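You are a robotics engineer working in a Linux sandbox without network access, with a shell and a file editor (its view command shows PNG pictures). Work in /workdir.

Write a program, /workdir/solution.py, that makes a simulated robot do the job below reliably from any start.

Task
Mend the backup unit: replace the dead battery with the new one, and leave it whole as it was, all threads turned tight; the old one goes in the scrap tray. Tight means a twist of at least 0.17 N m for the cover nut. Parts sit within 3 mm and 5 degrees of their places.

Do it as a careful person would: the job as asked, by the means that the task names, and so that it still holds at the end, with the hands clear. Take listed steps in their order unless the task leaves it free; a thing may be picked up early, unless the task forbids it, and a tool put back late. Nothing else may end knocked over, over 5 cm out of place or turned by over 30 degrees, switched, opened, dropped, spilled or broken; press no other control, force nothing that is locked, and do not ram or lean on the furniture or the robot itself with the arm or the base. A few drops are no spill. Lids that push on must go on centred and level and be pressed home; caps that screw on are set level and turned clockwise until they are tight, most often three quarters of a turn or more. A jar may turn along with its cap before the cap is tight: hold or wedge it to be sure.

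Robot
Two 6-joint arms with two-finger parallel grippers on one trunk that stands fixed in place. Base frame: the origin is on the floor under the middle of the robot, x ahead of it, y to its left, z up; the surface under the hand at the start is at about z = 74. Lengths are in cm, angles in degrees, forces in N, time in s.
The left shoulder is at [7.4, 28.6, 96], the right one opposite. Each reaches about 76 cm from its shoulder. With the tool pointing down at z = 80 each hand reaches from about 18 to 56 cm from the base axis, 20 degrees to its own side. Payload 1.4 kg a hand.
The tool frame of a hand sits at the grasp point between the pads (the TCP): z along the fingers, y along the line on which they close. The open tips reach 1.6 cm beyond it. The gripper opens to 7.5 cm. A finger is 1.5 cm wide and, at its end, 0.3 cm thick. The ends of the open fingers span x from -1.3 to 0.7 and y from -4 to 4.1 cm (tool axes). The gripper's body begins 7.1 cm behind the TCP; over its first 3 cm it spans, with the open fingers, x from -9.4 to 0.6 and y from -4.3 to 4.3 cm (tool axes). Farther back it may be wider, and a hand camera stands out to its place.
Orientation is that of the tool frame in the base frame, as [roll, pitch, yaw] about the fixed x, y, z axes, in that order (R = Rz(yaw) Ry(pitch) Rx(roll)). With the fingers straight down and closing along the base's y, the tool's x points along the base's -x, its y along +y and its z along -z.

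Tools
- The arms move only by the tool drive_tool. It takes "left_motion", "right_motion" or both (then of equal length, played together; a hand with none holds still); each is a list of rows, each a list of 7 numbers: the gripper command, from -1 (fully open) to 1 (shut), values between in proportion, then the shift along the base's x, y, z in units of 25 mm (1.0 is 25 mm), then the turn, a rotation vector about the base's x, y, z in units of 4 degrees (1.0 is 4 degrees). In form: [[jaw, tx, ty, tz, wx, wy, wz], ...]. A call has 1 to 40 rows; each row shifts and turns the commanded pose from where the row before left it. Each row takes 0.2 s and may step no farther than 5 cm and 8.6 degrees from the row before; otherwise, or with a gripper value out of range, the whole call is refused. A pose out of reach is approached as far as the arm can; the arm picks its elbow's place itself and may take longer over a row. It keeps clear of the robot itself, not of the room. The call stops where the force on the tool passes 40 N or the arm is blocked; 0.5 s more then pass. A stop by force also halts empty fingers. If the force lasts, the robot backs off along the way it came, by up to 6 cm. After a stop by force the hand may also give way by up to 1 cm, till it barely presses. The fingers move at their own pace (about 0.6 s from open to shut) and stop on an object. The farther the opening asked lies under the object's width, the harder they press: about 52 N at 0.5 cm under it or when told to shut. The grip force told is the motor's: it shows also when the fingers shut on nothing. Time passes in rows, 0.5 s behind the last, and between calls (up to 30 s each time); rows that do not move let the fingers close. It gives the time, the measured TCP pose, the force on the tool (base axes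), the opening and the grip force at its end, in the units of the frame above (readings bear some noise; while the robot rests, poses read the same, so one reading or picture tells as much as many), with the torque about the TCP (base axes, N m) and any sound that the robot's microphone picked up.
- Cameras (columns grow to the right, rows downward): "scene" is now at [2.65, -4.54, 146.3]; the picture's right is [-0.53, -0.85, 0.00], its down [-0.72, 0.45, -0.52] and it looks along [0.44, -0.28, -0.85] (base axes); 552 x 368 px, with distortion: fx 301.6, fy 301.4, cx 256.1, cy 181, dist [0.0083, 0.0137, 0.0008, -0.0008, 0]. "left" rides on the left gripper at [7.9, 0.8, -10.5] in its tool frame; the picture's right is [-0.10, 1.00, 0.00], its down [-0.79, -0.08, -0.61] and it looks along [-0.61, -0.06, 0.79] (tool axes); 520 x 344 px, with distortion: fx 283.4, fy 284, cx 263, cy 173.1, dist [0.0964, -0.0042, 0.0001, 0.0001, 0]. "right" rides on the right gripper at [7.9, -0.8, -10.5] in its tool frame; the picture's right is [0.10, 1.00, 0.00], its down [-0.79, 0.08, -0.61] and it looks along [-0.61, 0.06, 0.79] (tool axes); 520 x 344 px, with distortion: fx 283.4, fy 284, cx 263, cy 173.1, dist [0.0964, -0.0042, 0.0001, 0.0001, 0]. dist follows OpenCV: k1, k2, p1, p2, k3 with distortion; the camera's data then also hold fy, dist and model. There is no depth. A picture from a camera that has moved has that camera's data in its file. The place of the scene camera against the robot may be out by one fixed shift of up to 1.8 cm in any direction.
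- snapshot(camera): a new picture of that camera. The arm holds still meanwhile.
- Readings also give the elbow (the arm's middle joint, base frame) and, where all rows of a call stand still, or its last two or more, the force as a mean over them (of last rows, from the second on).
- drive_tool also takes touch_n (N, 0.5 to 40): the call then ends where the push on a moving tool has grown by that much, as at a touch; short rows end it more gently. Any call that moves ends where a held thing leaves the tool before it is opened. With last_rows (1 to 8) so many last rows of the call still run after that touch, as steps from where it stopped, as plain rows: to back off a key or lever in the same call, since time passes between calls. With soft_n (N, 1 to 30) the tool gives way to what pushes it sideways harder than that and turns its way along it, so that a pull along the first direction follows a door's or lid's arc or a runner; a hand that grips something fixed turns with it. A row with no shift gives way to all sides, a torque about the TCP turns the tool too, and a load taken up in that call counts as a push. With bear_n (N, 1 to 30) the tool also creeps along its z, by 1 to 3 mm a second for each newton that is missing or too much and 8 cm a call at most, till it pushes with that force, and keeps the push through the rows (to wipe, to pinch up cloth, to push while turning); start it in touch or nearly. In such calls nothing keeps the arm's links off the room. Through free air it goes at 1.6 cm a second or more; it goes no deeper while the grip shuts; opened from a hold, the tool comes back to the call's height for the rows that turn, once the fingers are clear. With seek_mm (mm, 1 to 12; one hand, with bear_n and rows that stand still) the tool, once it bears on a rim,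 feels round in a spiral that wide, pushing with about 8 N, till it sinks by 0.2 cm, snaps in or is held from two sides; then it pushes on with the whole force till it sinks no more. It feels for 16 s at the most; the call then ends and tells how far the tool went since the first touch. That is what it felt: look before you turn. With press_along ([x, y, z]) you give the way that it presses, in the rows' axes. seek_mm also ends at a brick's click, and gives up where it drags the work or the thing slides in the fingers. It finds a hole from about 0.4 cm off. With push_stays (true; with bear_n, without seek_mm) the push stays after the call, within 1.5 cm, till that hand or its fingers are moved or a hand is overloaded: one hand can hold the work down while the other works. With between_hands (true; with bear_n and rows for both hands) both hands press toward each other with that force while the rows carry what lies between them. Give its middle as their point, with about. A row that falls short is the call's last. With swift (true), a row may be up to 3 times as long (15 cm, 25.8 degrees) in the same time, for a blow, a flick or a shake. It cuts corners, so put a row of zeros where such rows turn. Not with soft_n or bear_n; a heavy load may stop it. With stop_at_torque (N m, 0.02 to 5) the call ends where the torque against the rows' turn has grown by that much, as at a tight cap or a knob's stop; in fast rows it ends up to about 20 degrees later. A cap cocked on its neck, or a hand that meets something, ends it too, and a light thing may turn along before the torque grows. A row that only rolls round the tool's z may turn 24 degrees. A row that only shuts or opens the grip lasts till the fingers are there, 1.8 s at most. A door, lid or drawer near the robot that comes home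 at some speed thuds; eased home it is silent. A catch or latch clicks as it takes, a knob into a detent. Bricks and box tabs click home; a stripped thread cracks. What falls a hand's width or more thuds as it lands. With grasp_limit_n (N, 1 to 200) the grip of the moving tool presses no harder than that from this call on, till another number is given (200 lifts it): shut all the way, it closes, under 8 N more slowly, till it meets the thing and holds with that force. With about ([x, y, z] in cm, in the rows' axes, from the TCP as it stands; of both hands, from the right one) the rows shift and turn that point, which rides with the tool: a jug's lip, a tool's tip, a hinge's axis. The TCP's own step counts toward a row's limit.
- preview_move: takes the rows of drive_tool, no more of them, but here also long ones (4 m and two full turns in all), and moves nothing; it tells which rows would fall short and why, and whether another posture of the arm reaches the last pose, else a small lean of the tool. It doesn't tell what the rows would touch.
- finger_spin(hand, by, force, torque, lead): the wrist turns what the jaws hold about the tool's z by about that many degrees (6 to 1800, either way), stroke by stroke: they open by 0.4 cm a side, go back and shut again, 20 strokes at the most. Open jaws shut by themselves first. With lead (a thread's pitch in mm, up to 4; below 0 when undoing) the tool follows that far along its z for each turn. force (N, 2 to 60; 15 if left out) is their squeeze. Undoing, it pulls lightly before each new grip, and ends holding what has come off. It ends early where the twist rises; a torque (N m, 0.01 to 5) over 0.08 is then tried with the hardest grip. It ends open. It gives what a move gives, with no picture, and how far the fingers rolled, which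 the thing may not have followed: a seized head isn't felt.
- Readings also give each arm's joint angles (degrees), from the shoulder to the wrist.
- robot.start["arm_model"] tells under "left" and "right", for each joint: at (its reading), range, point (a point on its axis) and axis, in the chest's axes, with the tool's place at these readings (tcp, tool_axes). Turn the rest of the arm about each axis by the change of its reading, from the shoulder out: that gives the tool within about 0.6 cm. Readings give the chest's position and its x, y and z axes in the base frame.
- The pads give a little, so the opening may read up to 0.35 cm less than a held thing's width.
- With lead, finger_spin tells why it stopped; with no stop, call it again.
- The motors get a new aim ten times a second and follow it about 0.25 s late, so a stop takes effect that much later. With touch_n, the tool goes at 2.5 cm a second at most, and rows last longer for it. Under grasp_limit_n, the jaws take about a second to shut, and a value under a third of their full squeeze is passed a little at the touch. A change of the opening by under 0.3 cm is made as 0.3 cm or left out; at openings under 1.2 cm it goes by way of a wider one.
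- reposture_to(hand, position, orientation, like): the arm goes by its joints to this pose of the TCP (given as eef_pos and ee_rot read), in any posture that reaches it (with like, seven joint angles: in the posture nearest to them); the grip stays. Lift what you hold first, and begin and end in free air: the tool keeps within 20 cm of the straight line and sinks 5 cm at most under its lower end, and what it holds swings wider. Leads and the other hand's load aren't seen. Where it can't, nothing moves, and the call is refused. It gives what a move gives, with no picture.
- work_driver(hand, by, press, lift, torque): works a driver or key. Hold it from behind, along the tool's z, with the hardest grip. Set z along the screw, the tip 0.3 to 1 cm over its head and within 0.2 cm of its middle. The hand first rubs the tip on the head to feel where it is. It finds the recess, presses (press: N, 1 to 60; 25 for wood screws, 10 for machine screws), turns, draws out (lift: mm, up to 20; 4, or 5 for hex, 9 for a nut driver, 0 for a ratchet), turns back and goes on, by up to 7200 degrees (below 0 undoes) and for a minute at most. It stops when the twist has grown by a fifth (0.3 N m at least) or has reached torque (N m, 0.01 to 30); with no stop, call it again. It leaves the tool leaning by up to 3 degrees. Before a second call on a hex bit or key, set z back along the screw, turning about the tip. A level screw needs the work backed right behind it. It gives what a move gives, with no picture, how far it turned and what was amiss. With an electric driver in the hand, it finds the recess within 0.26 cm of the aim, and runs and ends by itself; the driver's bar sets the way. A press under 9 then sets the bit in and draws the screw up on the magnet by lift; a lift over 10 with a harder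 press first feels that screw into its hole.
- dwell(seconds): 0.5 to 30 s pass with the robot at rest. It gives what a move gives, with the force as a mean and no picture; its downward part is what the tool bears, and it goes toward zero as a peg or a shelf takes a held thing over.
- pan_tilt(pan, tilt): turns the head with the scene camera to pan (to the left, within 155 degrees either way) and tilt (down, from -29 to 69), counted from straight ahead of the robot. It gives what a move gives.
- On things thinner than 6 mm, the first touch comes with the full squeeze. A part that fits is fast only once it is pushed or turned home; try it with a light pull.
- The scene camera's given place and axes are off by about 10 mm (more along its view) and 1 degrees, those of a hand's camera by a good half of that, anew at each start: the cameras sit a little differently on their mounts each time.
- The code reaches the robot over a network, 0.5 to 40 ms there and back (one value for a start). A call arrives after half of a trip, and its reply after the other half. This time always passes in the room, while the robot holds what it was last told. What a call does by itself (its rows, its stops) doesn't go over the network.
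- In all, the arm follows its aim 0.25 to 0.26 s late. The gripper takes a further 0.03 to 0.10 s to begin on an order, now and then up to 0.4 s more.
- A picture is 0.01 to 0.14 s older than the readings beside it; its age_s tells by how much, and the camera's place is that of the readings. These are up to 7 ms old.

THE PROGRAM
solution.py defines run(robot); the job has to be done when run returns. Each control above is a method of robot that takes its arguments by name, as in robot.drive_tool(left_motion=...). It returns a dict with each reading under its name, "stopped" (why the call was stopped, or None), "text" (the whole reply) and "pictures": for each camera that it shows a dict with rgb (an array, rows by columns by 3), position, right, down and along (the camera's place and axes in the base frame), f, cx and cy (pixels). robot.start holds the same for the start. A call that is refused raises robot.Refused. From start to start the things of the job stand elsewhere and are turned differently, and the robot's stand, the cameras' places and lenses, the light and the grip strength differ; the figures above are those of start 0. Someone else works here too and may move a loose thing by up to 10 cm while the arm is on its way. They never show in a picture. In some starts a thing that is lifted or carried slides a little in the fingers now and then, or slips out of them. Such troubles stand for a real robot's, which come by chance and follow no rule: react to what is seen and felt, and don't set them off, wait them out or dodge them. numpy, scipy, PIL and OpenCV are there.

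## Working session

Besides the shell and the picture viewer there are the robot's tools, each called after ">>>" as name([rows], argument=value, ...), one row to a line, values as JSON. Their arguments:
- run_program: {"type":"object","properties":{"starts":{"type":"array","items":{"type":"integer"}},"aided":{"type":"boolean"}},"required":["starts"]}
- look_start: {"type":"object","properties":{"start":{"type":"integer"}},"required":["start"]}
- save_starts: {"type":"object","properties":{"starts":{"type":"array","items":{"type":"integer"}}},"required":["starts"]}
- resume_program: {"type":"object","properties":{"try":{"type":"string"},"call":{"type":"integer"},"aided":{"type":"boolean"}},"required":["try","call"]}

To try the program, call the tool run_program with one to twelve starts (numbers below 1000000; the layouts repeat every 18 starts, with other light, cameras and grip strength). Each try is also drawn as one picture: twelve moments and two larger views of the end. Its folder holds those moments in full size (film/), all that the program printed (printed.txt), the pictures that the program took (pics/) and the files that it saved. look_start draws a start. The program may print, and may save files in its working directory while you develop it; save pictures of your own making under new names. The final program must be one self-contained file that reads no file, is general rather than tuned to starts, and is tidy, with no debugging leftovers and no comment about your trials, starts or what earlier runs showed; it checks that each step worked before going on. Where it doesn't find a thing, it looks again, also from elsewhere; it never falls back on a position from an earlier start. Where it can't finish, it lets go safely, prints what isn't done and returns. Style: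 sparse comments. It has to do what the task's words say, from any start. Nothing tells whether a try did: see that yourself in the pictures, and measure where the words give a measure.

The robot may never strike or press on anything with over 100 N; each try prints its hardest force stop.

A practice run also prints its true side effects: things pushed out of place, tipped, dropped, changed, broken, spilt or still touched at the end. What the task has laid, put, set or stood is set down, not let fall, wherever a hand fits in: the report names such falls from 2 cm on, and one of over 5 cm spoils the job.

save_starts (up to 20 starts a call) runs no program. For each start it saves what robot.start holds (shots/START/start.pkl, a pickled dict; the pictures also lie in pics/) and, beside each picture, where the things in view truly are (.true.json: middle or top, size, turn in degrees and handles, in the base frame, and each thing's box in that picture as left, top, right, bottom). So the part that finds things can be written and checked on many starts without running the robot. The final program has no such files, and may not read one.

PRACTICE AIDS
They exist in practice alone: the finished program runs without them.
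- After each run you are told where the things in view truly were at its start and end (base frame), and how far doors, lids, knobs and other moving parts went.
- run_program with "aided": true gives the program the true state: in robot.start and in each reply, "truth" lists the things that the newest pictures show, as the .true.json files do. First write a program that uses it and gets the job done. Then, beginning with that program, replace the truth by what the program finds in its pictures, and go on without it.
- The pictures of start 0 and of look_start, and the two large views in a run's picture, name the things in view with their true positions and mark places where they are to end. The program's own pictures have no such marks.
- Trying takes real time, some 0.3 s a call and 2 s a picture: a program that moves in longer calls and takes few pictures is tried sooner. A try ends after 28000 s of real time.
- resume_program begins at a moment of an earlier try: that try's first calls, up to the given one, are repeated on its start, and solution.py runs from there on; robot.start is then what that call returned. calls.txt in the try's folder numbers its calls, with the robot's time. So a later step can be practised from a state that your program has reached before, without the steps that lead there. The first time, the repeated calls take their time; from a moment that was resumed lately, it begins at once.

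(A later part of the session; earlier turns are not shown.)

```bash
cd /workdir; ls; wc -l dev/*.py; cat dev/base.py dev/arm.py
```

```text
dev
pics
runs
shots
solution.py
start0
tmp
   72 dev/arm.py
   37 dev/ba.py
  107 dev/base.py
   41 dev/ex.py
   32 dev/fing.py
    8 dev/lay.py
   59 dev/models.py
  164 dev/trk.py
  520 total
import numpy as np, pickle, os, time
from scipy.spatial.transform import Rotation as Ro
np.set_printoptions(precision=2, suppress=True, linewidth=170)
FLIP = np.diag([-1., 1, -1])
def rot(v): return Ro.from_rotvec(v, degrees=True).as_matrix()
def rvec(R): return Ro.from_matrix(R).as_rotvec(degrees=True)
def Rx(a): return rot([a,0,0])
def Ry(a): return rot([0,a,0])
def Rz(a): return rot([0,0,a])
def R_of(rpy): return Ro.from_euler('xyz', rpy, degrees=True).as_matrix()
def down(yaw, pitch=0): return Rz(yaw) @ Ry(-pitch) @ FLIP
def pose(R=np.eye(3), p=(0,0,0)):
    T=np.eye(4); T[:3,:3]=R; T[:3,3]=p; return T
def inv(T): return pose(T[:3,:3].T, -T[:3,:3].T@T[:3,3])
def app(T,P): return np.asarray(P,float)@T[:3,:3].T+T[:3,3]
SG={'left':1,'right':-1}
LIM=np.array([[-148,173],[-88,118],[2,175],[-88,88],[2,178],[-118,118]],float)
def fk(h,q):
    s=SG[h]; A=Rz(-s*q[0]); p=np.array([6,30*s,96.])+A@[2,0,0]
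    A=A@Ry(q[1]); p=p+A@[0,0,26.4]
    A=A@Ry(q[2]-90); p=p+A@[24.5,0,6]
    A=A@Ry(q[3]-90); p=p+A@[0,0,-7.4]
    A=A@Rx(s*(q[4]-90))@Rz(s*q[5])@FLIP
    return pose(A,p+A@[4.4,0,16.63])
def ik(h,T):
    s=SG[h]; R=T[:3,:3]; W=T[:3,3]-R@[4.4,0,16.63]-[6,30*s,96]
    psi=np.degrees(np.arctan2(W[1],W[0]))
    ph,a,b=Ro.from_matrix(Rz(-psi)@R@FLIP).as_euler('YXZ',degrees=True)
    r=np.hypot(W[0],W[1])-2+7.4*np.sin(np.radians(ph)); z=W[2]+7.4*np.cos(np.radians(ph))
    L1,L2=26.4,np.hypot(24.5,6); d=np.hypot(r,z)
    c=(d*d-L1*L1-L2*L2)/(2*L1*L2)
    if abs(c)>1: return None
    e=np.arccos(c); q2=np.degrees(np.arctan2(r,z)-np.arctan2(L2*np.sin(e),L1+L2*np.cos(e)))
    q3=np.degrees(e+np.arctan2(6,24.5))
    return np.array([-s*psi,q2,q3,ph+180-q2-q3,90+s*a,s*b])
def ok(h,T,m=3):
    q=ik(h,T)
    return q is not None and (q>LIM[:,0]+m).all() and (q<LIM[:,1]-m).all() and q[2]>13.8+15
def campose(p): return pose(np.array([p['right'],p['down'],p['along']]).T, p['position'])
class Dev:
    def __init__(s, robot, verbose=True):
        s.robot=robot; s.r=dict(robot.start); s.log=[]; s.v=verbose; s.truth=robot.start.get('truth'); s.jaw={}
        for h in SG: s.jaw[h]=1. if s.r.get(h+'_grip_force',0)>5 else 1-2*s.r.get(h+'_width',7.5)/7.5
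    def T(s,h): return pose(R_of(s.r[h+'_ee_rot']), s.r[h+'_eef_pos'])
    def q(s,h): return np.delete(s.r[h+'_joint angles'],2)
    def call(s,name,h=None,**k):
        r=getattr(s.robot,name)(**k)
        s.r.update(r); s.truth=r.get('truth',s.truth)
        if s.v and h:
            known=('clock','left','right','chest','head')
            extra=[l for l in r['text'].split('\n') if not l.startswith(known)]
            print(name, {a:b for a,b in k.items() if 'motion' not in a}, 't',r.get('clock'), r.get(h+'_eef_pos'), r.get(h+'_ee_rot'),'F',r.get(h+'_contact_force'),'M',r.get(h+'_torque'),'w',r.get(h+'_width'),r.get(h+'_grip_force'), extra)
        return r
    def rel(s,h,d=(0,0,0),w=(0,0,0),jaw=None,n=None,still=0,step=3,astep=6,**k):
        if jaw is not None: s.jaw[h]=jaw
        d=np.array(d,float); w=np.array(w,float)
        n=n or int(max(np.linalg.norm(d)/step,np.linalg.norm(w)/astep))+1
        rows=[[float(x) for x in [s.jaw[h],*(d/n/2.5),*(w/n/4)]]]*n+[[float(s.jaw[h]),0,0,0,0,0,0]]*still
        return s.call('drive_tool',h,**{h+'_motion':rows},**k)
    def go(s,h,T,**k):
        C=s.T(h)
        if not ok(h,T,0): print('NOT OK', T[:3,3], ik(h,T))
        return s.rel(h,T[:3,3]-C[:3,3],rvec(T[:3,:3]@C[:3,:3].T),**k)
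    def snap(s,c,tag=''):
        r=s.call('snapshot',camera=c); p=r['pictures'][c]
        e=dict(tag=tag,cam=c,pic=p,truth=s.truth,r={k:v for k,v in s.r.items() if k not in('pictures','truth','text','arm_model')})
        pickle.dump(e,open('snap%03d.pkl'%len(s.log),'wb')); s.log.append(1)
        return p
    def thing(s,name): return [t for t in s.truth if t['name']==name]
import cv2
def Kd(p): return np.array([[p['f'],0,p['cx']],[0,p['fy'],p['cy']],[0,0,1.]]), np.array(p['dist'],float)
def proj(p,Pc):
    Pc=np.asarray(Pc,float); z=np.maximum(Pc[...,2],1e-3); x=Pc[...,0]/z; y=Pc[...,1]/z
    k1,k2,p1,p2,k3=p['dist']; r=np.minimum(x*x+y*y,4); g=1+r*(k1+r*(k2+r*k3))
    return np.stack([(x*g+2*p1*x*y+p2*(r+2*x*x))*p['f']+p['cx'],(y*g+p1*(r+2*y*y)+2*p2*x*y)*p['fy']+p['cy']],-1)
def rays(p,uv):
    K,d=Kd(p); n=cv2.undistortPointsIter(np.asarray(uv,float).reshape(-1,1,2),K,d,None,None,(3,30,1e-9)).reshape(-1,2)
    return np.c_[n,np.ones(len(n))]
def load(run,i):
    import glob
    return pickle.load(open(glob.glob(f'/workdir/runs/{run:03d}_*/snap{i:03d}.pkl')[0],'rb'))
def rectify(p,Tco,z,xr,yr,s=50,grid=True,gain=1):
    xs=np.arange(xr[0],xr[1],1/s); ys=np.arange(yr[1],yr[0],-1/s)
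    X,Y=np.meshgrid(xs,ys); uv=proj(p,app(Tco,np.stack([X,Y,X*0+z],-1))).astype('f4')
    im=cv2.remap(p['rgb'],uv[...,0],uv[...,1],cv2.INTER_CUBIC)[:,:,::-1].copy()
    if gain!=1: im=(255*(im/255.)**(1/gain)).astype('u1')
    if grid:
        for x in range(int(np.ceil(xr[0])),int(xr[1])+1):
            for y in range(int(np.ceil(yr[0])),int(yr[1])+1):
                c=(int(round((x-xr[0])*s)),int(round((yr[1]-y)*s))); cv2.drawMarker(im,c,(0,0,255) if x%5 and y%5 else (255,0,0),0,5)
            cv2.putText(im,str(x),(int((x-xr[0])*s)-5,12),0,.4,(0,255,255),1)
        for y in range(int(np.ceil(yr[0])),int(yr[1])+1): cv2.putText(im,str(y),(2,int((yr[1]-y)*s)+4),0,.4,(0,255,255),1)
    return im
def pnp(p,P,uv,T0):
    from scipy.optimize import least_squares
    f=lambda x:(proj(p,app(T0@pose(rot(x[:3]),x[3:]),P))-uv).ravel()
    r=least_squares(f,np.zeros(6)); return T0@pose(rot(r.x[:3]),r.x[3:]), r.fun
def zoom(p,out,sc=3,gain=1,draw=None):
    im=p['rgb'][:,:,::-1]
    if gain!=1: im=(255*(im/255.)**(1/gain)).astype('u1')
    im=cv2.resize(im,None,fx=sc,fy=sc,interpolation=cv2.INTER_CUBIC)
    for x in range(0,p['rgb'].shape[1],20):
        cv2.line(im,(int((x+.5)*sc),0),(int((x+.5)*sc),6),(0,255,255)); cv2.putText(im,str(x),(int(x*sc)-10,18),0,.35,(0,255,255),1)
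    for y in range(0,p['rgb'].shape[0],20):
        cv2.line(im,(0,int((y+.5)*sc)),(6,int((y+.5)*sc)),(0,255,255)); cv2.putText(im,str(y),(8,int(y*sc)+4),0,.35,(0,255,255),1)
    if out: cv2.imwrite(out,im)
    return im
from base import *
BAND=np.array([.27,.85,.6,.6,.58,.45])
def jacobian(h,q):
    T=fk(h,q); J=np.zeros((6,6))
    for i in range(6):
        U=fk(h,q+1e-3*np.eye(6)[i]); J[:3,i]=(U[:3,3]-T[:3,3])*1e3; J[3:,i]=rvec(U[:3,:3]@T[:3,:3].T)*1e3
    return J
def gap(A,B): return np.r_[B[:3,3]-A[:3,3],rvec(B[:3,:3]@A[:3,:3].T)]
def shifted(T,d): return pose(rot(d[3:])@T[:3,:3],T[:3,3]+d[:3])
def between(A,B,step=2.5,turn=6):
    d=gap(A,B); n=int(max(np.linalg.norm(d[:3])/step,np.linalg.norm(d[3:])/turn))+1
    return [shifted(A,d*u) for u in np.arange(1,n+1)/n]
class Arm:
    def __init__(s,D,h):
        s.D=D; s.h=h; s.cmd=s.T; s.jaw=D.jaw[h]; s.x=np.c_[np.zeros(6),BAND]; s.P=np.tile(np.diag([.3,.15])**2,(6,1,1)); s.lost=False; s.dir=np.zeros(6); s.qc=s.q
    T=property(lambda s:s.D.T(s.h))
    @property
    def q(s):
        q=s.D.q(s.h); W=np.array([200,200,200,33,33,33])[:,None]*jacobian(s.h,q)
        return q+np.linalg.solve(W.T@W+1100*np.eye(6),W.T@(gap(fk(s.h,q),s.T)*[200,200,200,33,33,33]))
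    F=property(lambda s:np.array(s.D.r[s.h+'_contact_force']))
    M=property(lambda s:np.array(s.D.r[s.h+'_torque']))
    width=property(lambda s:s.D.r[s.h+'_width'])
    def send(s,Ts,jaws=None,**k):
        rows=[];poses=[]
        for i,T in enumerate(Ts):
            jaw=s.jaw if jaws is None else jaws[i]
            for U in between(s.cmd,T,*((14,25.5) if k.get('swift') else (4.9,8.5))):
                d=gap(s.cmd,U); rows.append([float(x) for x in (jaw,*(d[:3]/2.5),*(d[3:]/4))]); s.cmd=U; poses.append(U)
        s.jaw=jaw
        for i in range(0,len(rows),40):
            r=s.D.call('drive_tool',s.h,**{s.h+'_motion':rows[i:i+40]},**k)
            if r['stopped'] or {'bear_n','soft_n'}&set(k):
                s.cmd=s.T; s.qc=s.q; s.lost=True
                if r['stopped']: return False
        return True
    def follow(s,qs,free=True,extra=0,still=0,first=None,**k):
        start=at=s.q; qc=s.qc; out=[]; moved=np.zeros(6,bool)
        for q in qs:
            go=np.abs(q-at)>.06; s.dir=np.where(go,np.sign(q-at),s.dir); moved|=go
            qc=np.where(go,q-s.x[:,0]+s.dir*s.x[:,1],qc); at=np.where(go,q,at); out.append(fk(s.h,qc+extra))
        s.qc=qc; was=s.lost
        if first is not None: s.jaw=float(np.clip(1-first/3.75,-1,1)); out.insert(0,s.cmd)
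        if not s.send(out+out[-1:]*still,**k): return False
        if free:
            e=s.q-qc; size=np.abs(s.q-start).max()
            s.P+=np.diag([.3,.15])**2*min(size/25,1)
            for j in np.flatnonzero(moved):
                H=np.array([1,-s.dir[j]]); r=e[j]-H@s.x[j]
                if (s.q-start)[j]*s.dir[j]<.04 and abs(at-start)[j]<.5 and r*s.dir[j]>0: continue
                K=s.P[j]@H/(H@s.P[j]@H+.12**2); s.x[j]+=K*r; s.P[j]-=np.outer(K,H@s.P[j])
            s.x[:,1]=np.clip(s.x[:,1],.4*BAND,2*BAND)
        return True
    def line(s,T,step=2.5,turn=6,**k):
        qs=[ik(s.h,U) for U in between(s.T,T,step,turn)]
        assert all(q is not None for q in qs), 'out of reach'
        return s.follow(qs,**k)
    def swing(s,T,**k):
        a,b=s.q,ik(s.h,T); n=int(np.abs(b-a).max()/5)+2
        return s.follow([a+(b-a)*u for u in np.arange(1,n+1)/n],**k)
    def grip(s,width,still=0,**k):
        s.jaw=float(np.clip(1-width/3.75,-1,1)); return s.send([s.cmd]*(1+still),**k)
    def nudge(s,T,point=(0,0,0),sig=(.05,.05,.1,.6,.6,.4),**k):
        q=s.q; P=pose(p=point); J=jacobian(s.h,q); r=s.T[:3,:3]@np.array(point,float); J[:3]+=np.cross(np.radians(J[3:].T),r).T
        J/=np.array(sig)[:,None]; e=gap(s.T@P,T@P)/sig; best=(e@e,np.zeros(6))
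        for m in range(1,64):
            use=np.array([m>>j&1 for j in range(6)],bool); dq=np.zeros(6); dq[use]=np.linalg.lstsq(J[:,use],e,rcond=None)[0]; dq[np.abs(dq)<.07]=0
            noise=(dq!=0)*np.where(np.sign(dq)==s.dir,.05,.12)*(.4+BAND)
            cost=((J@dq-e)**2).sum()+((J*noise)**2).sum()
            if cost<best[0]: best=(cost,dq)
        s.last=best[1]
        return s.follow([q+best[1]],**k)
```

```bash
cd /workdir; cat dev/trk.py dev/models.py dev/fing.py dev/ex.py dev/lay.py
```

```text
from base import *
from scipy.ndimage import gaussian_filter1d

class Part:
    """Coloured boxes, upright cylinders and flat prints, with sample points along their edges."""
    def __init__(s, step=.3):
        s.step=step; s.boxes=[]; s.cyls=[]; s.rows=[]
    def line(s,a,b,out,rad=0.,wt=1.,step=None):
        a,b=np.array(a,float),np.array(b,float); L=np.linalg.norm(b-a); n=max(1,int(round(L/(step or s.step))))
        for u in (np.arange(n)+.5)/n: s.rows.append([*(a+u*(b-a)),*((b-a)/L),*out,rad,wt])
    def box(s,x,y,z,col,rad=0.,wt=1.,step=None):
        lo,hi=np.array([x,y,z],float).T
        s.boxes.append([*lo,*hi,*col])
        if wt==0: return s
        for k in range(3):
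            i,j=(k+1)%3,(k+2)%3
            if hi[k]-lo[k]<.05: continue
            for si in (-1,1):
                for sj in (-1,1):
                    if (hi[i]-lo[i]<.05 and si<0) or (hi[j]-lo[j]<.05 and sj<0): continue
                    a=(lo+hi)/2; out=np.zeros(3); out[i],out[j]=si,sj
                    a=a+out*((hi-lo)/2-rad); b=a.copy(); a[k],b[k]=lo[k]+rad,hi[k]-rad
                    s.line(a,b,out,rad,wt,step)
        return s
    def cyl(s,x,y,r,z,col,wt=1.,step=None):
        s.cyls.append([x,y,r,*z,*col])
        if wt==0: return s
        n=max(10,int(2*np.pi*r/(step or s.step)))
        for h in z if z[1]-z[0]>.05 else z[1:]:
            for a in np.arange(n)*2*np.pi/n:
                c,d=np.cos(a),np.sin(a); s.rows.append([x+r*c,y+r*d,h,-d,c,0,c,d,0,0,wt])
        if z[1]-z[0]>.05:
            for sg in (1,-1): s.line([x,y,z[0]] if sg>0 else [x,y,z[1]],[x,y,z[1]] if sg>0 else [x,y,z[0]],[0,0,0],r,wt,step)
        return s
    def done(s):
        s.B=np.array(s.boxes,'f4').reshape(-1,9); s.C=np.array(s.cyls,'f4').reshape(-1,8); s.E=np.array(s.rows,float).reshape(-1,11)
        return s
    def cast(s,o,d):
        """Depth, colour and face number of what each ray meets first."""
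        n=len(d); depth=np.full(n,np.inf); col=np.full((n,3),np.nan); face=np.full(n,-1); k=np.arange(n)
        d=np.where(np.abs(d)<1e-7,1e-7,d).astype('f4'); o=o.astype('f4')
        if len(s.B):
            near=[];far=[]
            for i in range(3):
                a=(s.B[:,i]-o[i])/d[:,i,None]; b=(s.B[:,3+i]-o[i])/d[:,i,None]
                near.append(np.minimum(a,b)); far.append(np.maximum(a,b))
            t=np.maximum(np.maximum(near[0],near[1]),near[2])
            t[(t>np.minimum(np.minimum(far[0],far[1]),far[2]))|(t<0)]=np.inf
            m=t.argmin(1); depth=t[k,m].astype(float); hit=np.isfinite(depth)
            axis=np.argmax([q[k,m] for q in near],0); col[hit]=(s.B[m,6:]*np.where(axis==2,1,.7)[:,None])[hit]; face[hit]=(3*m+axis)[hit]
        if len(s.C):
            ox,oy=o[0]-s.C[:,0],o[1]-s.C[:,1]
            a=(d[:,0]**2+d[:,1]**2)[:,None]; b=d[:,:1]*ox+d[:,1:2]*oy; q=b*b-a*(ox*ox+oy*oy-s.C[:,2]**2)
            root=np.sqrt(np.maximum(q,0)); z0=(s.C[:,3]-o[2])/d[:,2:]; z1=(s.C[:,4]-o[2])/d[:,2:]
            side=(-b-root)/a; t=np.maximum(side,np.minimum(z0,z1))
            t[(q<0)|(t>np.minimum((root-b)/a,np.maximum(z0,z1)))|(t<0)]=np.inf
            m=t.argmin(1); hit=t[k,m]<depth; depth[hit]=t[k,m][hit]; col[hit]=(s.C[m,5:]*np.where(t[k,m]>side[k,m],1,.7)[:,None])[hit]
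            face[hit]=(3*(len(s.B)+m)+(t[k,m]>side[k,m]))[hit]
        return depth,col,face

def cast(scene,d):
    depth=np.full(len(d),np.inf); col=np.full((len(d),3),np.nan); face=np.full(len(d),-1)
    for i,(part,T) in enumerate(scene):
        R=T[:3,:3]; t,c,f=part.cast(-R.T@T[:3,3],d@R); m=t<depth
        depth[m],col[m],face[m]=t[m],c[m],f[m]+1000*i
    return depth,col,face

def unit(v): return v/np.maximum(np.linalg.norm(v,axis=-1,keepdims=True),1e-9)

def outline(pic,part,T,others=(),mask=None):
    """The part's edge points that show in the picture, and the colour step to expect at each."""
    E=part.E; P=app(T,E[:,:3]); D=E[:,3:6]@T[:3,:3].T; out=E[:,6:9]@T[:3,:3].T
    N=unit(np.cross(P,D)); side=(N*out).sum(1); N[side<0]*=-1
    isbox=np.abs(E[:,6:9]).sum(1)>1.9
    rad=E[:,9:10]
    sil=np.abs(side)>=.999
    P=P+np.where((isbox&~sil)[:,None],unit(out),N)*rad
    uv=proj(pic,P); h,w=pic['rgb'].shape[:2]
    keep=(P[:,2]>2)&(uv[:,0]>3)&(uv[:,0]<w-4)&(uv[:,1]>4)&(uv[:,1]<h-4)&(np.abs((unit(P)*D).sum(1))<.97)
    if mask is not None: keep[keep]=~mask[np.round(uv[keep,1]).astype(int),np.round(uv[keep,0]).astype(int)]
    idx=np.flatnonzero(keep); P,N,D,E,isbox,sil=P[keep],N[keep],D[keep],E[keep],isbox[keep],sil[keep]
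    dist=np.linalg.norm(P,axis=1); off=N*(.7*dist/pic['f']+.45*E[:,9]*(isbox&sil))[:,None]
    t,c,f=cast([(part,T),*others],unit(np.vstack([P-off,P+off]))); n=len(P)
    near=np.minimum(t[:n],t[n:]); slack=.25+E[:,9]+.008*dist
    keep=(f[:n]!=f[n:])&(np.abs(near-dist)<slack)&(np.where(t[:n]<t[n:],f[:n],f[n:])<1000)|(f[:n]!=f[n:])&(np.abs(t[:n]-dist)<slack)&(np.abs(t[n:]-dist)<slack)
    keep&=(f[:n]%1000%3!=f[n:]%1000%3)|(np.abs(t[:n]-t[n:])>.3)|(c[:n]!=c[n:]).any(1)
    step=c[n:]-c[:n]
    for a,b,sg in ((c[:n],c[n:],1),(c[n:],c[:n],-1)):
        hue=a-a.mean(1,keepdims=True); m=np.isnan(b[:,0])&(a.max(1)<90); step[m]=60*sg
        m=np.isnan(b[:,0])&(hue.max(1)>40); step[m]=-sg*hue[m]
    step=np.nan_to_num(step); size=np.linalg.norm(step,axis=1)
    step[size<20]=0
    wt=E[:,10]*np.where(size<20,.4,1.)
    Ti=inv(T)
    return dict(idx=idx[keep],P=app(Ti,P[keep]),D=D[keep]@T[:3,:3],N=N[keep]@T[:3,:3],step=unit(step[keep]),wt=wt[keep])

def normals(pic,o,T):
    P=app(T,o['P']); uv=proj(pic,P)
    t=unit(proj(pic,P+.02*o['D']@T[:3,:3].T)-uv); n=np.c_[-t[:,1],t[:,0]]
    n*=np.sign(((proj(pic,P+.02*o['N']@T[:3,:3].T)-uv)*n).sum(1))[:,None]
    return P,uv,n

def prepared(pic):
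    if 'smooth' not in pic: pic['smooth']=cv2.GaussianBlur(pic['rgb'].astype('f4'),(0,0),.7)
    return pic['smooth']

def profiles(pic,o,uv,n,reach):
    s=np.arange(-reach-.5,reach+.75,.5); t=np.c_[n[:,1],-n[:,0]]; v=0
    for k in (-1,0,1):
        q=((uv+k*t)[:,None]+s[None,:,None]*n[:,None]).astype('f4')
        v=v+cv2.remap(prepared(pic),q[...,0],q[...,1],cv2.INTER_LINEAR,borderMode=cv2.BORDER_REPLICATE)/3
    g=v[:,2:]-v[:,:-2]
    known=np.abs(o['step']).sum(1)>0
    return s[1:-1],np.where(known[:,None],(g*o['step'][:,None]).sum(2),np.linalg.norm(g,axis=2))

def measure(pic,o,T,reach):
    P,uv,n=normals(pic,o,T); s,g=profiles(pic,o,uv,n,reach)
    peak=np.zeros(g.shape,bool); peak[:,1:-1]=(g[:,1:-1]>=g[:,:-2])&(g[:,1:-1]>g[:,2:])
    score=np.where(peak,np.sqrt(np.maximum(g,0))*np.exp(-.5*(s/reach)**2*2),0)
    j=np.clip(score.argmax(1),1,len(s)-2); k=np.arange(len(j)); a,b,c=g[k,j-1],g[k,j],g[k,j+1]
    at=s[j]+.5*np.clip((a-c)/np.minimum(2*(a-2*b+c),-1e-6),-1,1)
    wt=o['wt']*(score.max(1)>0)*np.clip((b-2)/10,0,1)
    return uv+at[:,None]*n,n,wt

def jac(pic,o,T,n):
    P=app(T,o['P']); uv=proj(pic,P)
    G=np.stack([((proj(pic,P+1e-3*e)-uv)*n).sum(1)*1e3 for e in np.eye(3)],1)@T[:3,:3]
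    return uv,np.c_[np.radians(np.cross(o['P'],G)),G]

def twist(x): return pose(rot(x[:3]),x[3:6])
def untwist(T): return np.r_[rvec(T[:3,:3]),T[:3,3]]

def refine(pic,part,T,sig,others=(),mask=None,reaches=(6,4,3,2,2),prior=None):
    prior=T if prior is None else prior; W=np.diag(1/np.array(sig,float)**2); H=W; fit=0; o=None
    for i,reach in enumerate(reaches):
        if i in (0,len(reaches)-2): o=outline(pic,part,T,others,mask)
        if len(o['P'])<8: return dict(T=T,H=W,fit=0,n=0,rms=9)
        at,n,wt=measure(pic,o,T,reach); dark=np.sign(o['step'].sum(1)); bias=0
        for it in range(3):
            uv,J=jac(pic,o,T,n); r=((at-uv)*n).sum(1); J=np.c_[J,dark]
            w=wt/(1+((r-bias*dark)/(.25*reach))**2)**2
            H=J.T@(J*w[:,None]); b=J.T@(w*r); H[:6,:6]+=W; H[6,6]+=25; b[:6]-=W@untwist(inv(prior)@T)
            x=np.linalg.solve(H,b); T=T@twist(x); bias=x[6]
        r=r-bias*dark; fit=(wt*(np.abs(r)<1)).sum()/o['wt'].sum()
    return dict(T=T,H=H[:6,:6],fit=fit,n=len(r),rms=np.sqrt((w*r*r).sum()/max(w.sum(),1e-9)),bias=bias,o=o,at=at,w=w,r=r,nrm=n)

def draw(pic,res,sc=3,gain=1,im=None):
    if im is None: im=zoom(pic,None,sc,gain)
    if 'o' not in res: return im
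    uv=proj(pic,app(res['T'],res['o']['P']))
    for q,a,w,w0 in zip(uv,res['at'],res['w'],res['o']['wt']):
        cv2.circle(im,tuple(np.round((q+.5)*sc-.5).astype(int)),1,(0,255,0) if w>.3*w0 else (0,0,255),-1)
    return im

def scores(pic,o,Ts,gap,most=250):
    """How well each of the poses Ts puts the outline on steps of the expected kind."""
    key=('blur',gap)
    if key not in pic: pic[key]=cv2.GaussianBlur(np.sqrt(pic['rgb'].astype('f4')+10),(0,0),gap/2)
    _,_,n=normals(pic,o,Ts[0]); k=np.linspace(0,len(n)-1,min(most,len(n))).astype(int); n=n[k]
    uv=proj(pic,np.einsum('tij,nj->tni',Ts[:,:3,:3],o['P'][k])+Ts[:,None,:3,3])
    a,b=(cv2.remap(pic[key],*np.moveaxis((uv+s*gap*n).astype('f4'),2,0),cv2.INTER_LINEAR,borderMode=cv2.BORDER_REPLICATE) for s in (1,-1))
    known=np.abs(o['step'][k]).sum(1)>0
    g=np.where(known,((a-b)*o['step'][k]).sum(2),.5*np.linalg.norm(a-b,axis=2))
    return (np.tanh(g/2.5)*o['wt'][k]).sum(1)/o['wt'][k].sum()
from trk import *
BEIGE=(170,172,152); BLACK=(38,38,38); CREAM=(218,215,170); GREY=(75,75,78); STEEL=(150,150,150)
def cover(g={}):
    g={**dict(x0=-8.0,pitch=.801,w=.28,y0=2.827,y1=5.42,lx=3.51,ly0=-5.3,ly1=-2.29,hx=3.16,hy=.77,hz=10.96,h0=8.86,rad=.2,top=8.8,X=10,Y=6.5,zc=4),**g}
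    p=Part(.4); t=g['top']
    p.box((-g['X'],g['X']),(-g['Y'],g['Y']),(g['zc'],t),BEIGE)
    for i in range(20):
        x=g['x0']+g['pitch']*i; p.box((x,x+g['w']),(g['y0'],g['y1']),(t,t+.01),BLACK,step=.6)
    p.box((-g['lx'],g['lx']),(g['ly0'],g['ly1']),(t,t+.01),CREAM)
    p.box((-g['hx'],g['hx']),(-g['hy'],g['hy']),(g['h0'],g['hz']),BLACK,rad=g['rad'],step=.25)
    return p
def closed(g={}):
    p=cover(g); g={**dict(nx=7.2,ny=-3.1,nr=1.21,nz=10.36,n0=9.22,z0=0.5,zc=4,CX=10,CY=6.5),**g}
    p.box((-g['CX'],g['CX']),(-g['CY'],g['CY']),(g['z0'],g['zc']),GREY)
    for sx in (-1,1): p.cyl(sx*g['nx'],g['ny'],g['nr'],(g['n0'],g['nz']),BLACK,step=.2)
    return p.done()
ORANGE=(200,115,40); RED=(150,40,40); DARK=(45,45,48); WHITE=(190,190,185); YELLOW=(175,150,25); BLUE=(45,55,105); PCB=(25,55,35)
def case0(g={}):
    g={**dict(X=10,Y=6.5,w=.3,z0=.5,zc=4,sx=7.2,sy=-3.1,sr=.25,sz=9.9),**g}; p=Part(.4); X,Y,w=g['X'],g['Y'],g['w']; z=(g['z0'],g['zc'])
    for s in (-1,1):
        p.box((-X,X),sorted((s*Y,s*(Y-w))),z,GREY); p.box(sorted((s*X,s*(X-w))),(-Y,Y),z,GREY)
        p.cyl(s*g['sx'],g['sy'],g['sr'],(6.4,g['sz']),STEEL,wt=.5)
    p.box((-X,X),(-Y,Y),(.5,.8),DARK,wt=0)
    return p
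GC=dict(Y=6.5,w=.27,z0=.5,zc=4,sx=7.2,sy=-3.1,sr=.25,sz=9.9,px=8.8,py0=.58,py1=5.65,pz=1.3,tx0=-8.5,tx1=-4.52,ty0=1.6,ty1=5.2,tz=3.77,cx0=-7.56,cx1=-5.45,cy0=1.33,cy1=5.48,cz=4.,
  a0=5.,b0=4.4,a1=6.6,b1=4.4,a2=8,b2=2.4,kr=.58,kz=3.12,ox=1.8,oy0=1.9,oy1=3.3,oz=5.,ow=.23,bx=4.93,by0=-4.42,by1=.02,bw=.33,bl=1.2,bz=2.9,fz=.8)
def case(g={},p=None):
    g={**GC,**g}; p=p or Part(.4); X,Y,w=10,g['Y'],g['w']; z=(g['z0'],g['zc']); G=lambda *k:[g[x] for x in k]
    for s in (-1,1):
        p.box((-X,X),sorted((s*Y,s*(Y-w))),z,GREY); p.box(sorted((s*X,s*(X-w))),(-Y,Y),z,GREY)
        p.cyl(s*g['sx'],g['sy'],g['sr'],(g['fz'],7.5),GREY,wt=0); p.cyl(s*g['sx'],g['sy'],g['sr'],(7.5,g['sz']),STEEL,wt=.5)
        for y,t in ((g['by0'],-1),(g['by1'],1)):
            p.box(sorted((s*g['bx'],s*(g['bx']+g['bw']))),sorted((y+t*g['bw'],y-t*g['bl'])),G('fz','bz'),DARK,step=.3)
            p.box(sorted((s*(g['bx']-g['bl']),s*(g['bx']+g['bw']))),sorted((y+t*g['bw'],y)),G('fz','bz'),DARK,step=.3)
        p.box(sorted((s*g['ox'],s*(g['ox']-g['ow']))),G('oy0','oy1'),G('pz','oz'),WHITE,step=.25)
    p.box((-g['ox'],g['ox']),(g['oy0'],g['oy0']+g['ow']),G('pz','oz'),WHITE,step=.25); p.box((-g['ox'],g['ox']),(g['oy1']-g['ow'],g['oy1']),G('pz','oz'),WHITE,step=.25)
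    p.box((-X,X),(-Y,Y),(.5,g['fz']),GREY,wt=0)
    p.box((-g['px'],g['px']),G('py0','py1'),(g['pz']-.04,g['pz']),PCB)
    p.box(G('tx0','tx1'),G('ty0','ty1'),G('pz','tz'),GREY); p.box(G('cx0','cx1'),G('cy0','cy1'),(1.3,g['cz']),YELLOW,rad=.3,step=.3)
    for i in '012': p.cyl(g['a'+i],g['b'+i],g['kr'],G('pz','kz'),BLUE,step=.3)
    return p
GB=dict(rX=8.2,ry=-3.1,rY=.92,rz0=6.02,rz1=6.45,rgx=2.8,rgy=.71,rgz=8.38,rh=.33,rx=0.)
def bar(g={},p=None):
    g={**GB,**g}; p=p or Part(.3); y=g['ry']; x=g['rx']
    p.box((x-g['rX'],x+g['rX']),(y-g['rY'],y+g['rY']),(g['rz0'],g['rz1']),ORANGE); p.box((x-g['rgx'],x+g['rgx']),(y-g['rgy'],y+g['rgy']),(g['rz1'],g['rgz']),ORANGE,rad=.15)
    for s in (-1,1): p.cyl(x+s*7.2,y,g['rh'],(g['rz1'],g['rz1']+.01),BLACK,step=.15)
    return p
GR=dict(gx=1.8,gy0=1.8,gy1=3.4,gz0=5.08,gz1=8.17,ax=1.2,az0=6.5,az1=6.9,qx=4.2,qy0=-1.41,qy1=-.1,qz0=6.5,qz1=6.9,ux=0.)
def bridge(g={},p=None):
    g={**GR,**g}; p=p or Part(.25); G=lambda *k:[g[x] for x in k]; x=g['ux']
    p.box((x-g['gx'],x+g['gx']),G('gy0','gy1'),G('gz0','gz1'),RED,rad=.15); p.box((x-g['ax'],x+g['ax']),G('qy1','gy0'),G('az0','az1'),RED); p.box((x-g['qx'],x+g['qx']),G('qy0','qy1'),G('qz0','qz1'),RED)
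    return p
def dead(g={},p=None):
    g={**dict(dx=4.85,dy0=-4.35,dy1=-.05,dz=6.,lx=1.6,ly0=-3.9,ly1=-1.9),**g}; p=p or Part(.3)
    p.box((-g['dx'],g['dx']),(g['dy0'],g['dy1']),(.8,g['dz']),BLACK); p.box((-g['lx'],g['lx']),(g['ly0'],g['ly1']),(g['dz'],g['dz']+.01),ORANGE)
    return p

def nut(g={}):
    p=Part(.2); p.cyl(0,0,1.2,(.42,1.58),BLACK); p.cyl(0,0,.75,(0,.42),BLACK,wt=0); p.cyl(0,0,.28,(1.58,1.59),(10,10,10),step=.15); return p
from trk import *
FINGER=np.array([[-5.72,.275,-4.22],[-1.755,.005,.15],[-.49,.005,1.56],[.535,.015,1.575],[.60,.265,1.595],[.61,.76,-1.165],[.64,2.325,-4.995],[.7,2.55,-6.4],[.3,2.6,-7.3],[-3,2.6,-7.3]])
def finger(side,width): return FINGER*[1,side,1]+[0,side*width/2,0]
def finger_outline(pic,width,T):
    eye=inv(T)[:3,3]; P=[];D=[];N=[]
    for side in (-1,1):
        v=finger(side,width)
        for i,(n,lo,hi) in enumerate([(14,.25,1),(12,0,1),(5,0,1),(2,0,1),(12,0,1),(18,0,.85)]):
            if i<3 and eye[1]*side>width/2-.3: continue
            q=v[i]+(lo+(hi-lo)*(np.arange(n)+.5)/n)[:,None]*(v[i+1]-v[i]); d=np.tile(unit(v[i+1]-v[i]),(n,1))
            P.append(q); D.append(d); N.append(-side*unit(np.cross(q-eye,d)))
    P=np.vstack(P)
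    return dict(P=P,D=np.vstack(D),N=np.vstack(N),step=np.ones((len(P),3))/3**.5,wt=np.ones(len(P)))
def fit_mount(pic,width,T0):
    g=np.arange(-1.75,1.8,.25); Ts=np.array([T0]+[T0@pose(p=[a,b,c]) for a in g for b in g for c in g])
    T=Ts[scores(pic,finger_outline(pic,width,T0),Ts,4).argmax()]
    for reach in (10,8,6,4,3,2,2):
        o=finger_outline(pic,width,T); at,n,wt=measure(pic,o,T,reach)
        for it in range(3):
            H=np.diag([.7,.7,.7,.1,.1,.1]); b=-H@untwist(inv(T0)@T)
            uv,J=jac(pic,o,T,n); r=((at-uv)*n).sum(1); w=wt/(1+(r/(.3*reach))**2)**2
            T=T@twist(np.linalg.solve(H+J.T@(J*w[:,None]),b+J.T@(w*r)))
    return T,(wt*(np.abs(r)<1)).mean()
def finger_mask(pic,width,T):
    m=np.zeros(pic['rgb'].shape[:2],'u1')
    for side in (-1,1):
        v=np.vstack([finger(side,width),[[-7,side*width/2,-6],[.6,side*width/2,-6.5]]])
        cv2.fillPoly(m,[np.round(proj(pic,app(T,v[:-1]))).astype('i4')],1)
        cv2.fillPoly(m,[np.round(proj(pic,app(T,v[[3,4,5,6,7,11]]))).astype('i4')],1)
    cv2.fillPoly(m,[np.round(proj(pic,app(T,[[.6,-6.5,-6.25],[.6,0,-6.25],[.6,6.5,-6.25],[0,5,-9.5],[0,-5,-9.5]]))).astype('i4')],1)
    return cv2.dilate(m,np.ones((7,7),'u1'))>0
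def given_mount(r,h,p): return inv(campose(p))@pose(R_of(r[h+'_ee_rot']),r[h+'_eef_pos'])
from arm import *
from models import *
from fing import *
CLOSED=closed()
def true_pose(t,z=74): return pose(Rz(t['yaw']),[*t['centre'][:2],z])
class Eye:
    def __init__(s,A):
        s.A=A; p=A.D.snap(A.h,'mount'); s.M,f=fit_mount(p,A.width,given_mount(A.D.r,A.h,p)); print('mount fit %.2f'%f)
    def look(s,tag=''):
        p=s.A.D.snap(s.A.h,tag); p['W']=s.A.T@inv(s.M); p['mask']=finger_mask(p,s.A.width,s.M); return p
    def find(s,p,part,U,wide=False,sig=(3,3,3,1,1,1),others=()):
        T=inv(p['W'])@U
        if wide:
            o=outline(p,part,T,others,p['mask']); g=np.arange(-2,2.1,.25)
            Ts=np.array([T]+[T@pose(Rz(a),[x,y,0]) for a in (-4,-2,0,2,4) for x in g for y in g]); T=Ts[scores(p,o,Ts,3).argmax()]
        r=refine(p,part,T,sig,others,p['mask'],(8,6,4,3,2,2)); return p['W']@r['T'],r['fit']
def tool_at(U,p,yaw): return pose(U[:3,:3]@down(yaw),app(U,p))
def yaw_for(h,U,p,roll):
    ys=np.arange(-180,180,1.); qs=[ik(h,tool_at(U,p,y)) for y in ys]
    return ys[np.argmin([999 if q is None else abs(q[5]-roll) for q in qs])]
COVER=cover().done(); up=np.array([0,0,1.])
def unscrew(A,E,U,sx):
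    D=A.D; h=A.h; n=np.array([7.2*sx,-3.1,10.85]); y0=yaw_for(h,U,n,-105)
    A.grip(4.2); A.swing(tool_at(U,n+5*up,y0)); U,f=E.find(E.look(),CLOSED,U,True)
    A.line(tool_at(U,n+1.5*up,y0)); U,f=E.find(E.look(),COVER,U); A.line(tool_at(U,n,y0))
    for k in range(14):
        A.line(tool_at(U,n,y0)); a=app(inv(U),A.T[:3,3])
        A.follow([ik(h,tool_at(U,[*n[:2],a[2]+.7],y0+x)) for x in np.linspace(0,210,19)[1:]],free=False,first=0,swift=True,grasp_limit_n=30)
        c=app(inv(U),A.T[:3,3]); print(k,D.r['clock'],a,c,A.width,A.F,D.r['stopped'])
        if c[2]-a[2]>.45 and k>5: break
        n[2]+=.047
        A.follow([ik(h,tool_at(U,n,y0+x)) for x in np.linspace(210,0,11)[1:]],first=4.2,swift=True)
    A.line(tool_at(U,n+5*up,y0+210),free=False); V,f=E.find(E.look('up'),COVER,U); print(untwist(inv(U)@V),f)
    return U
def lean(h,T,m=3):
    d=T[:2,3]-[6,30*SG[h]]; ax=np.array([d[1],-d[0],0])/np.linalg.norm(d)
    for a in range(0,70):
        U=pose(rot(ax*a)@T[:3,:3],T[:3,3])
        if ok(h,U,m): return U
def extra(D): return [l for l in D.r['text'].split('\n') if not l.startswith(('clock','left','right','chest','head','taken'))]
NUT=nut().done(); CASE=case().done(); BRIDGE=bridge().done(); BAR=bar().done(); DEAD=dead().done()
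from base import *
LAY={0:((49.4,-6.7,-157),(31.5,-49.3,148),(14.4,-50.8,-140)),1:((49.9,37.2,-91),(58.3,1.0,-102),(50.8,-18.9,-72)),2:((50.8,20.7,-62),(56.7,1.4,-100),(41.3,-10.6,-83)),
3:((52.1,17.9,-73),(70.9,-13.6,-85),(50.9,-23.6,-93)),4:((41.5,34.4,-62),(56.4,.7,-168),(40.5,-16.5,-88)),5:((49.9,29.5,-61),(70.7,-4.6,-3),(53.2,-22.2,-122)),
6:((55.4,23.2,-117),(71.9,-11.1,-25),(52.9,-24.1,-107)),7:((49.1,10.2,-73),(73.8,11.2,-47),(70.2,-6.9,-34)),8:((53,13.8,-66),(59.2,-5.5,-91),(44.8,-17.2,-86)),
9:((47.5,28.3,-134),(66.1,-9.1,-129),(60.4,-26.3,-84)),10:((53.8,20.4,-148),(59.6,.3,-72),(42.3,-15.9,-84)),11:((42.2,29.3,-112),(54.7,-5,151),(47.3,-23.1,-67)),
12:((48,23.2,-36),(59.6,-4.9,-94),(50.7,-20.4,-96)),13:((50.9,18.8,-74),(68.5,.2,-119),(60,-21.7,-92)),14:((55.3,17.8,-112),(73,-1.5,-92),(63.1,-17.1,-88)),
15:((46.5,18.6,-97),(69.4,9.7,-44),(66.8,-13,-50)),16:((48.7,30.8,-122),(63.7,-7.1,-77),(47.1,-17.4,-99)),17:((52.5,19.7,-72),(71.9,-8.2,147),(53.6,-26.1,-88))}
def P(x,z=74): return pose(Rz(x[2]),[x[0],x[1],z])
```

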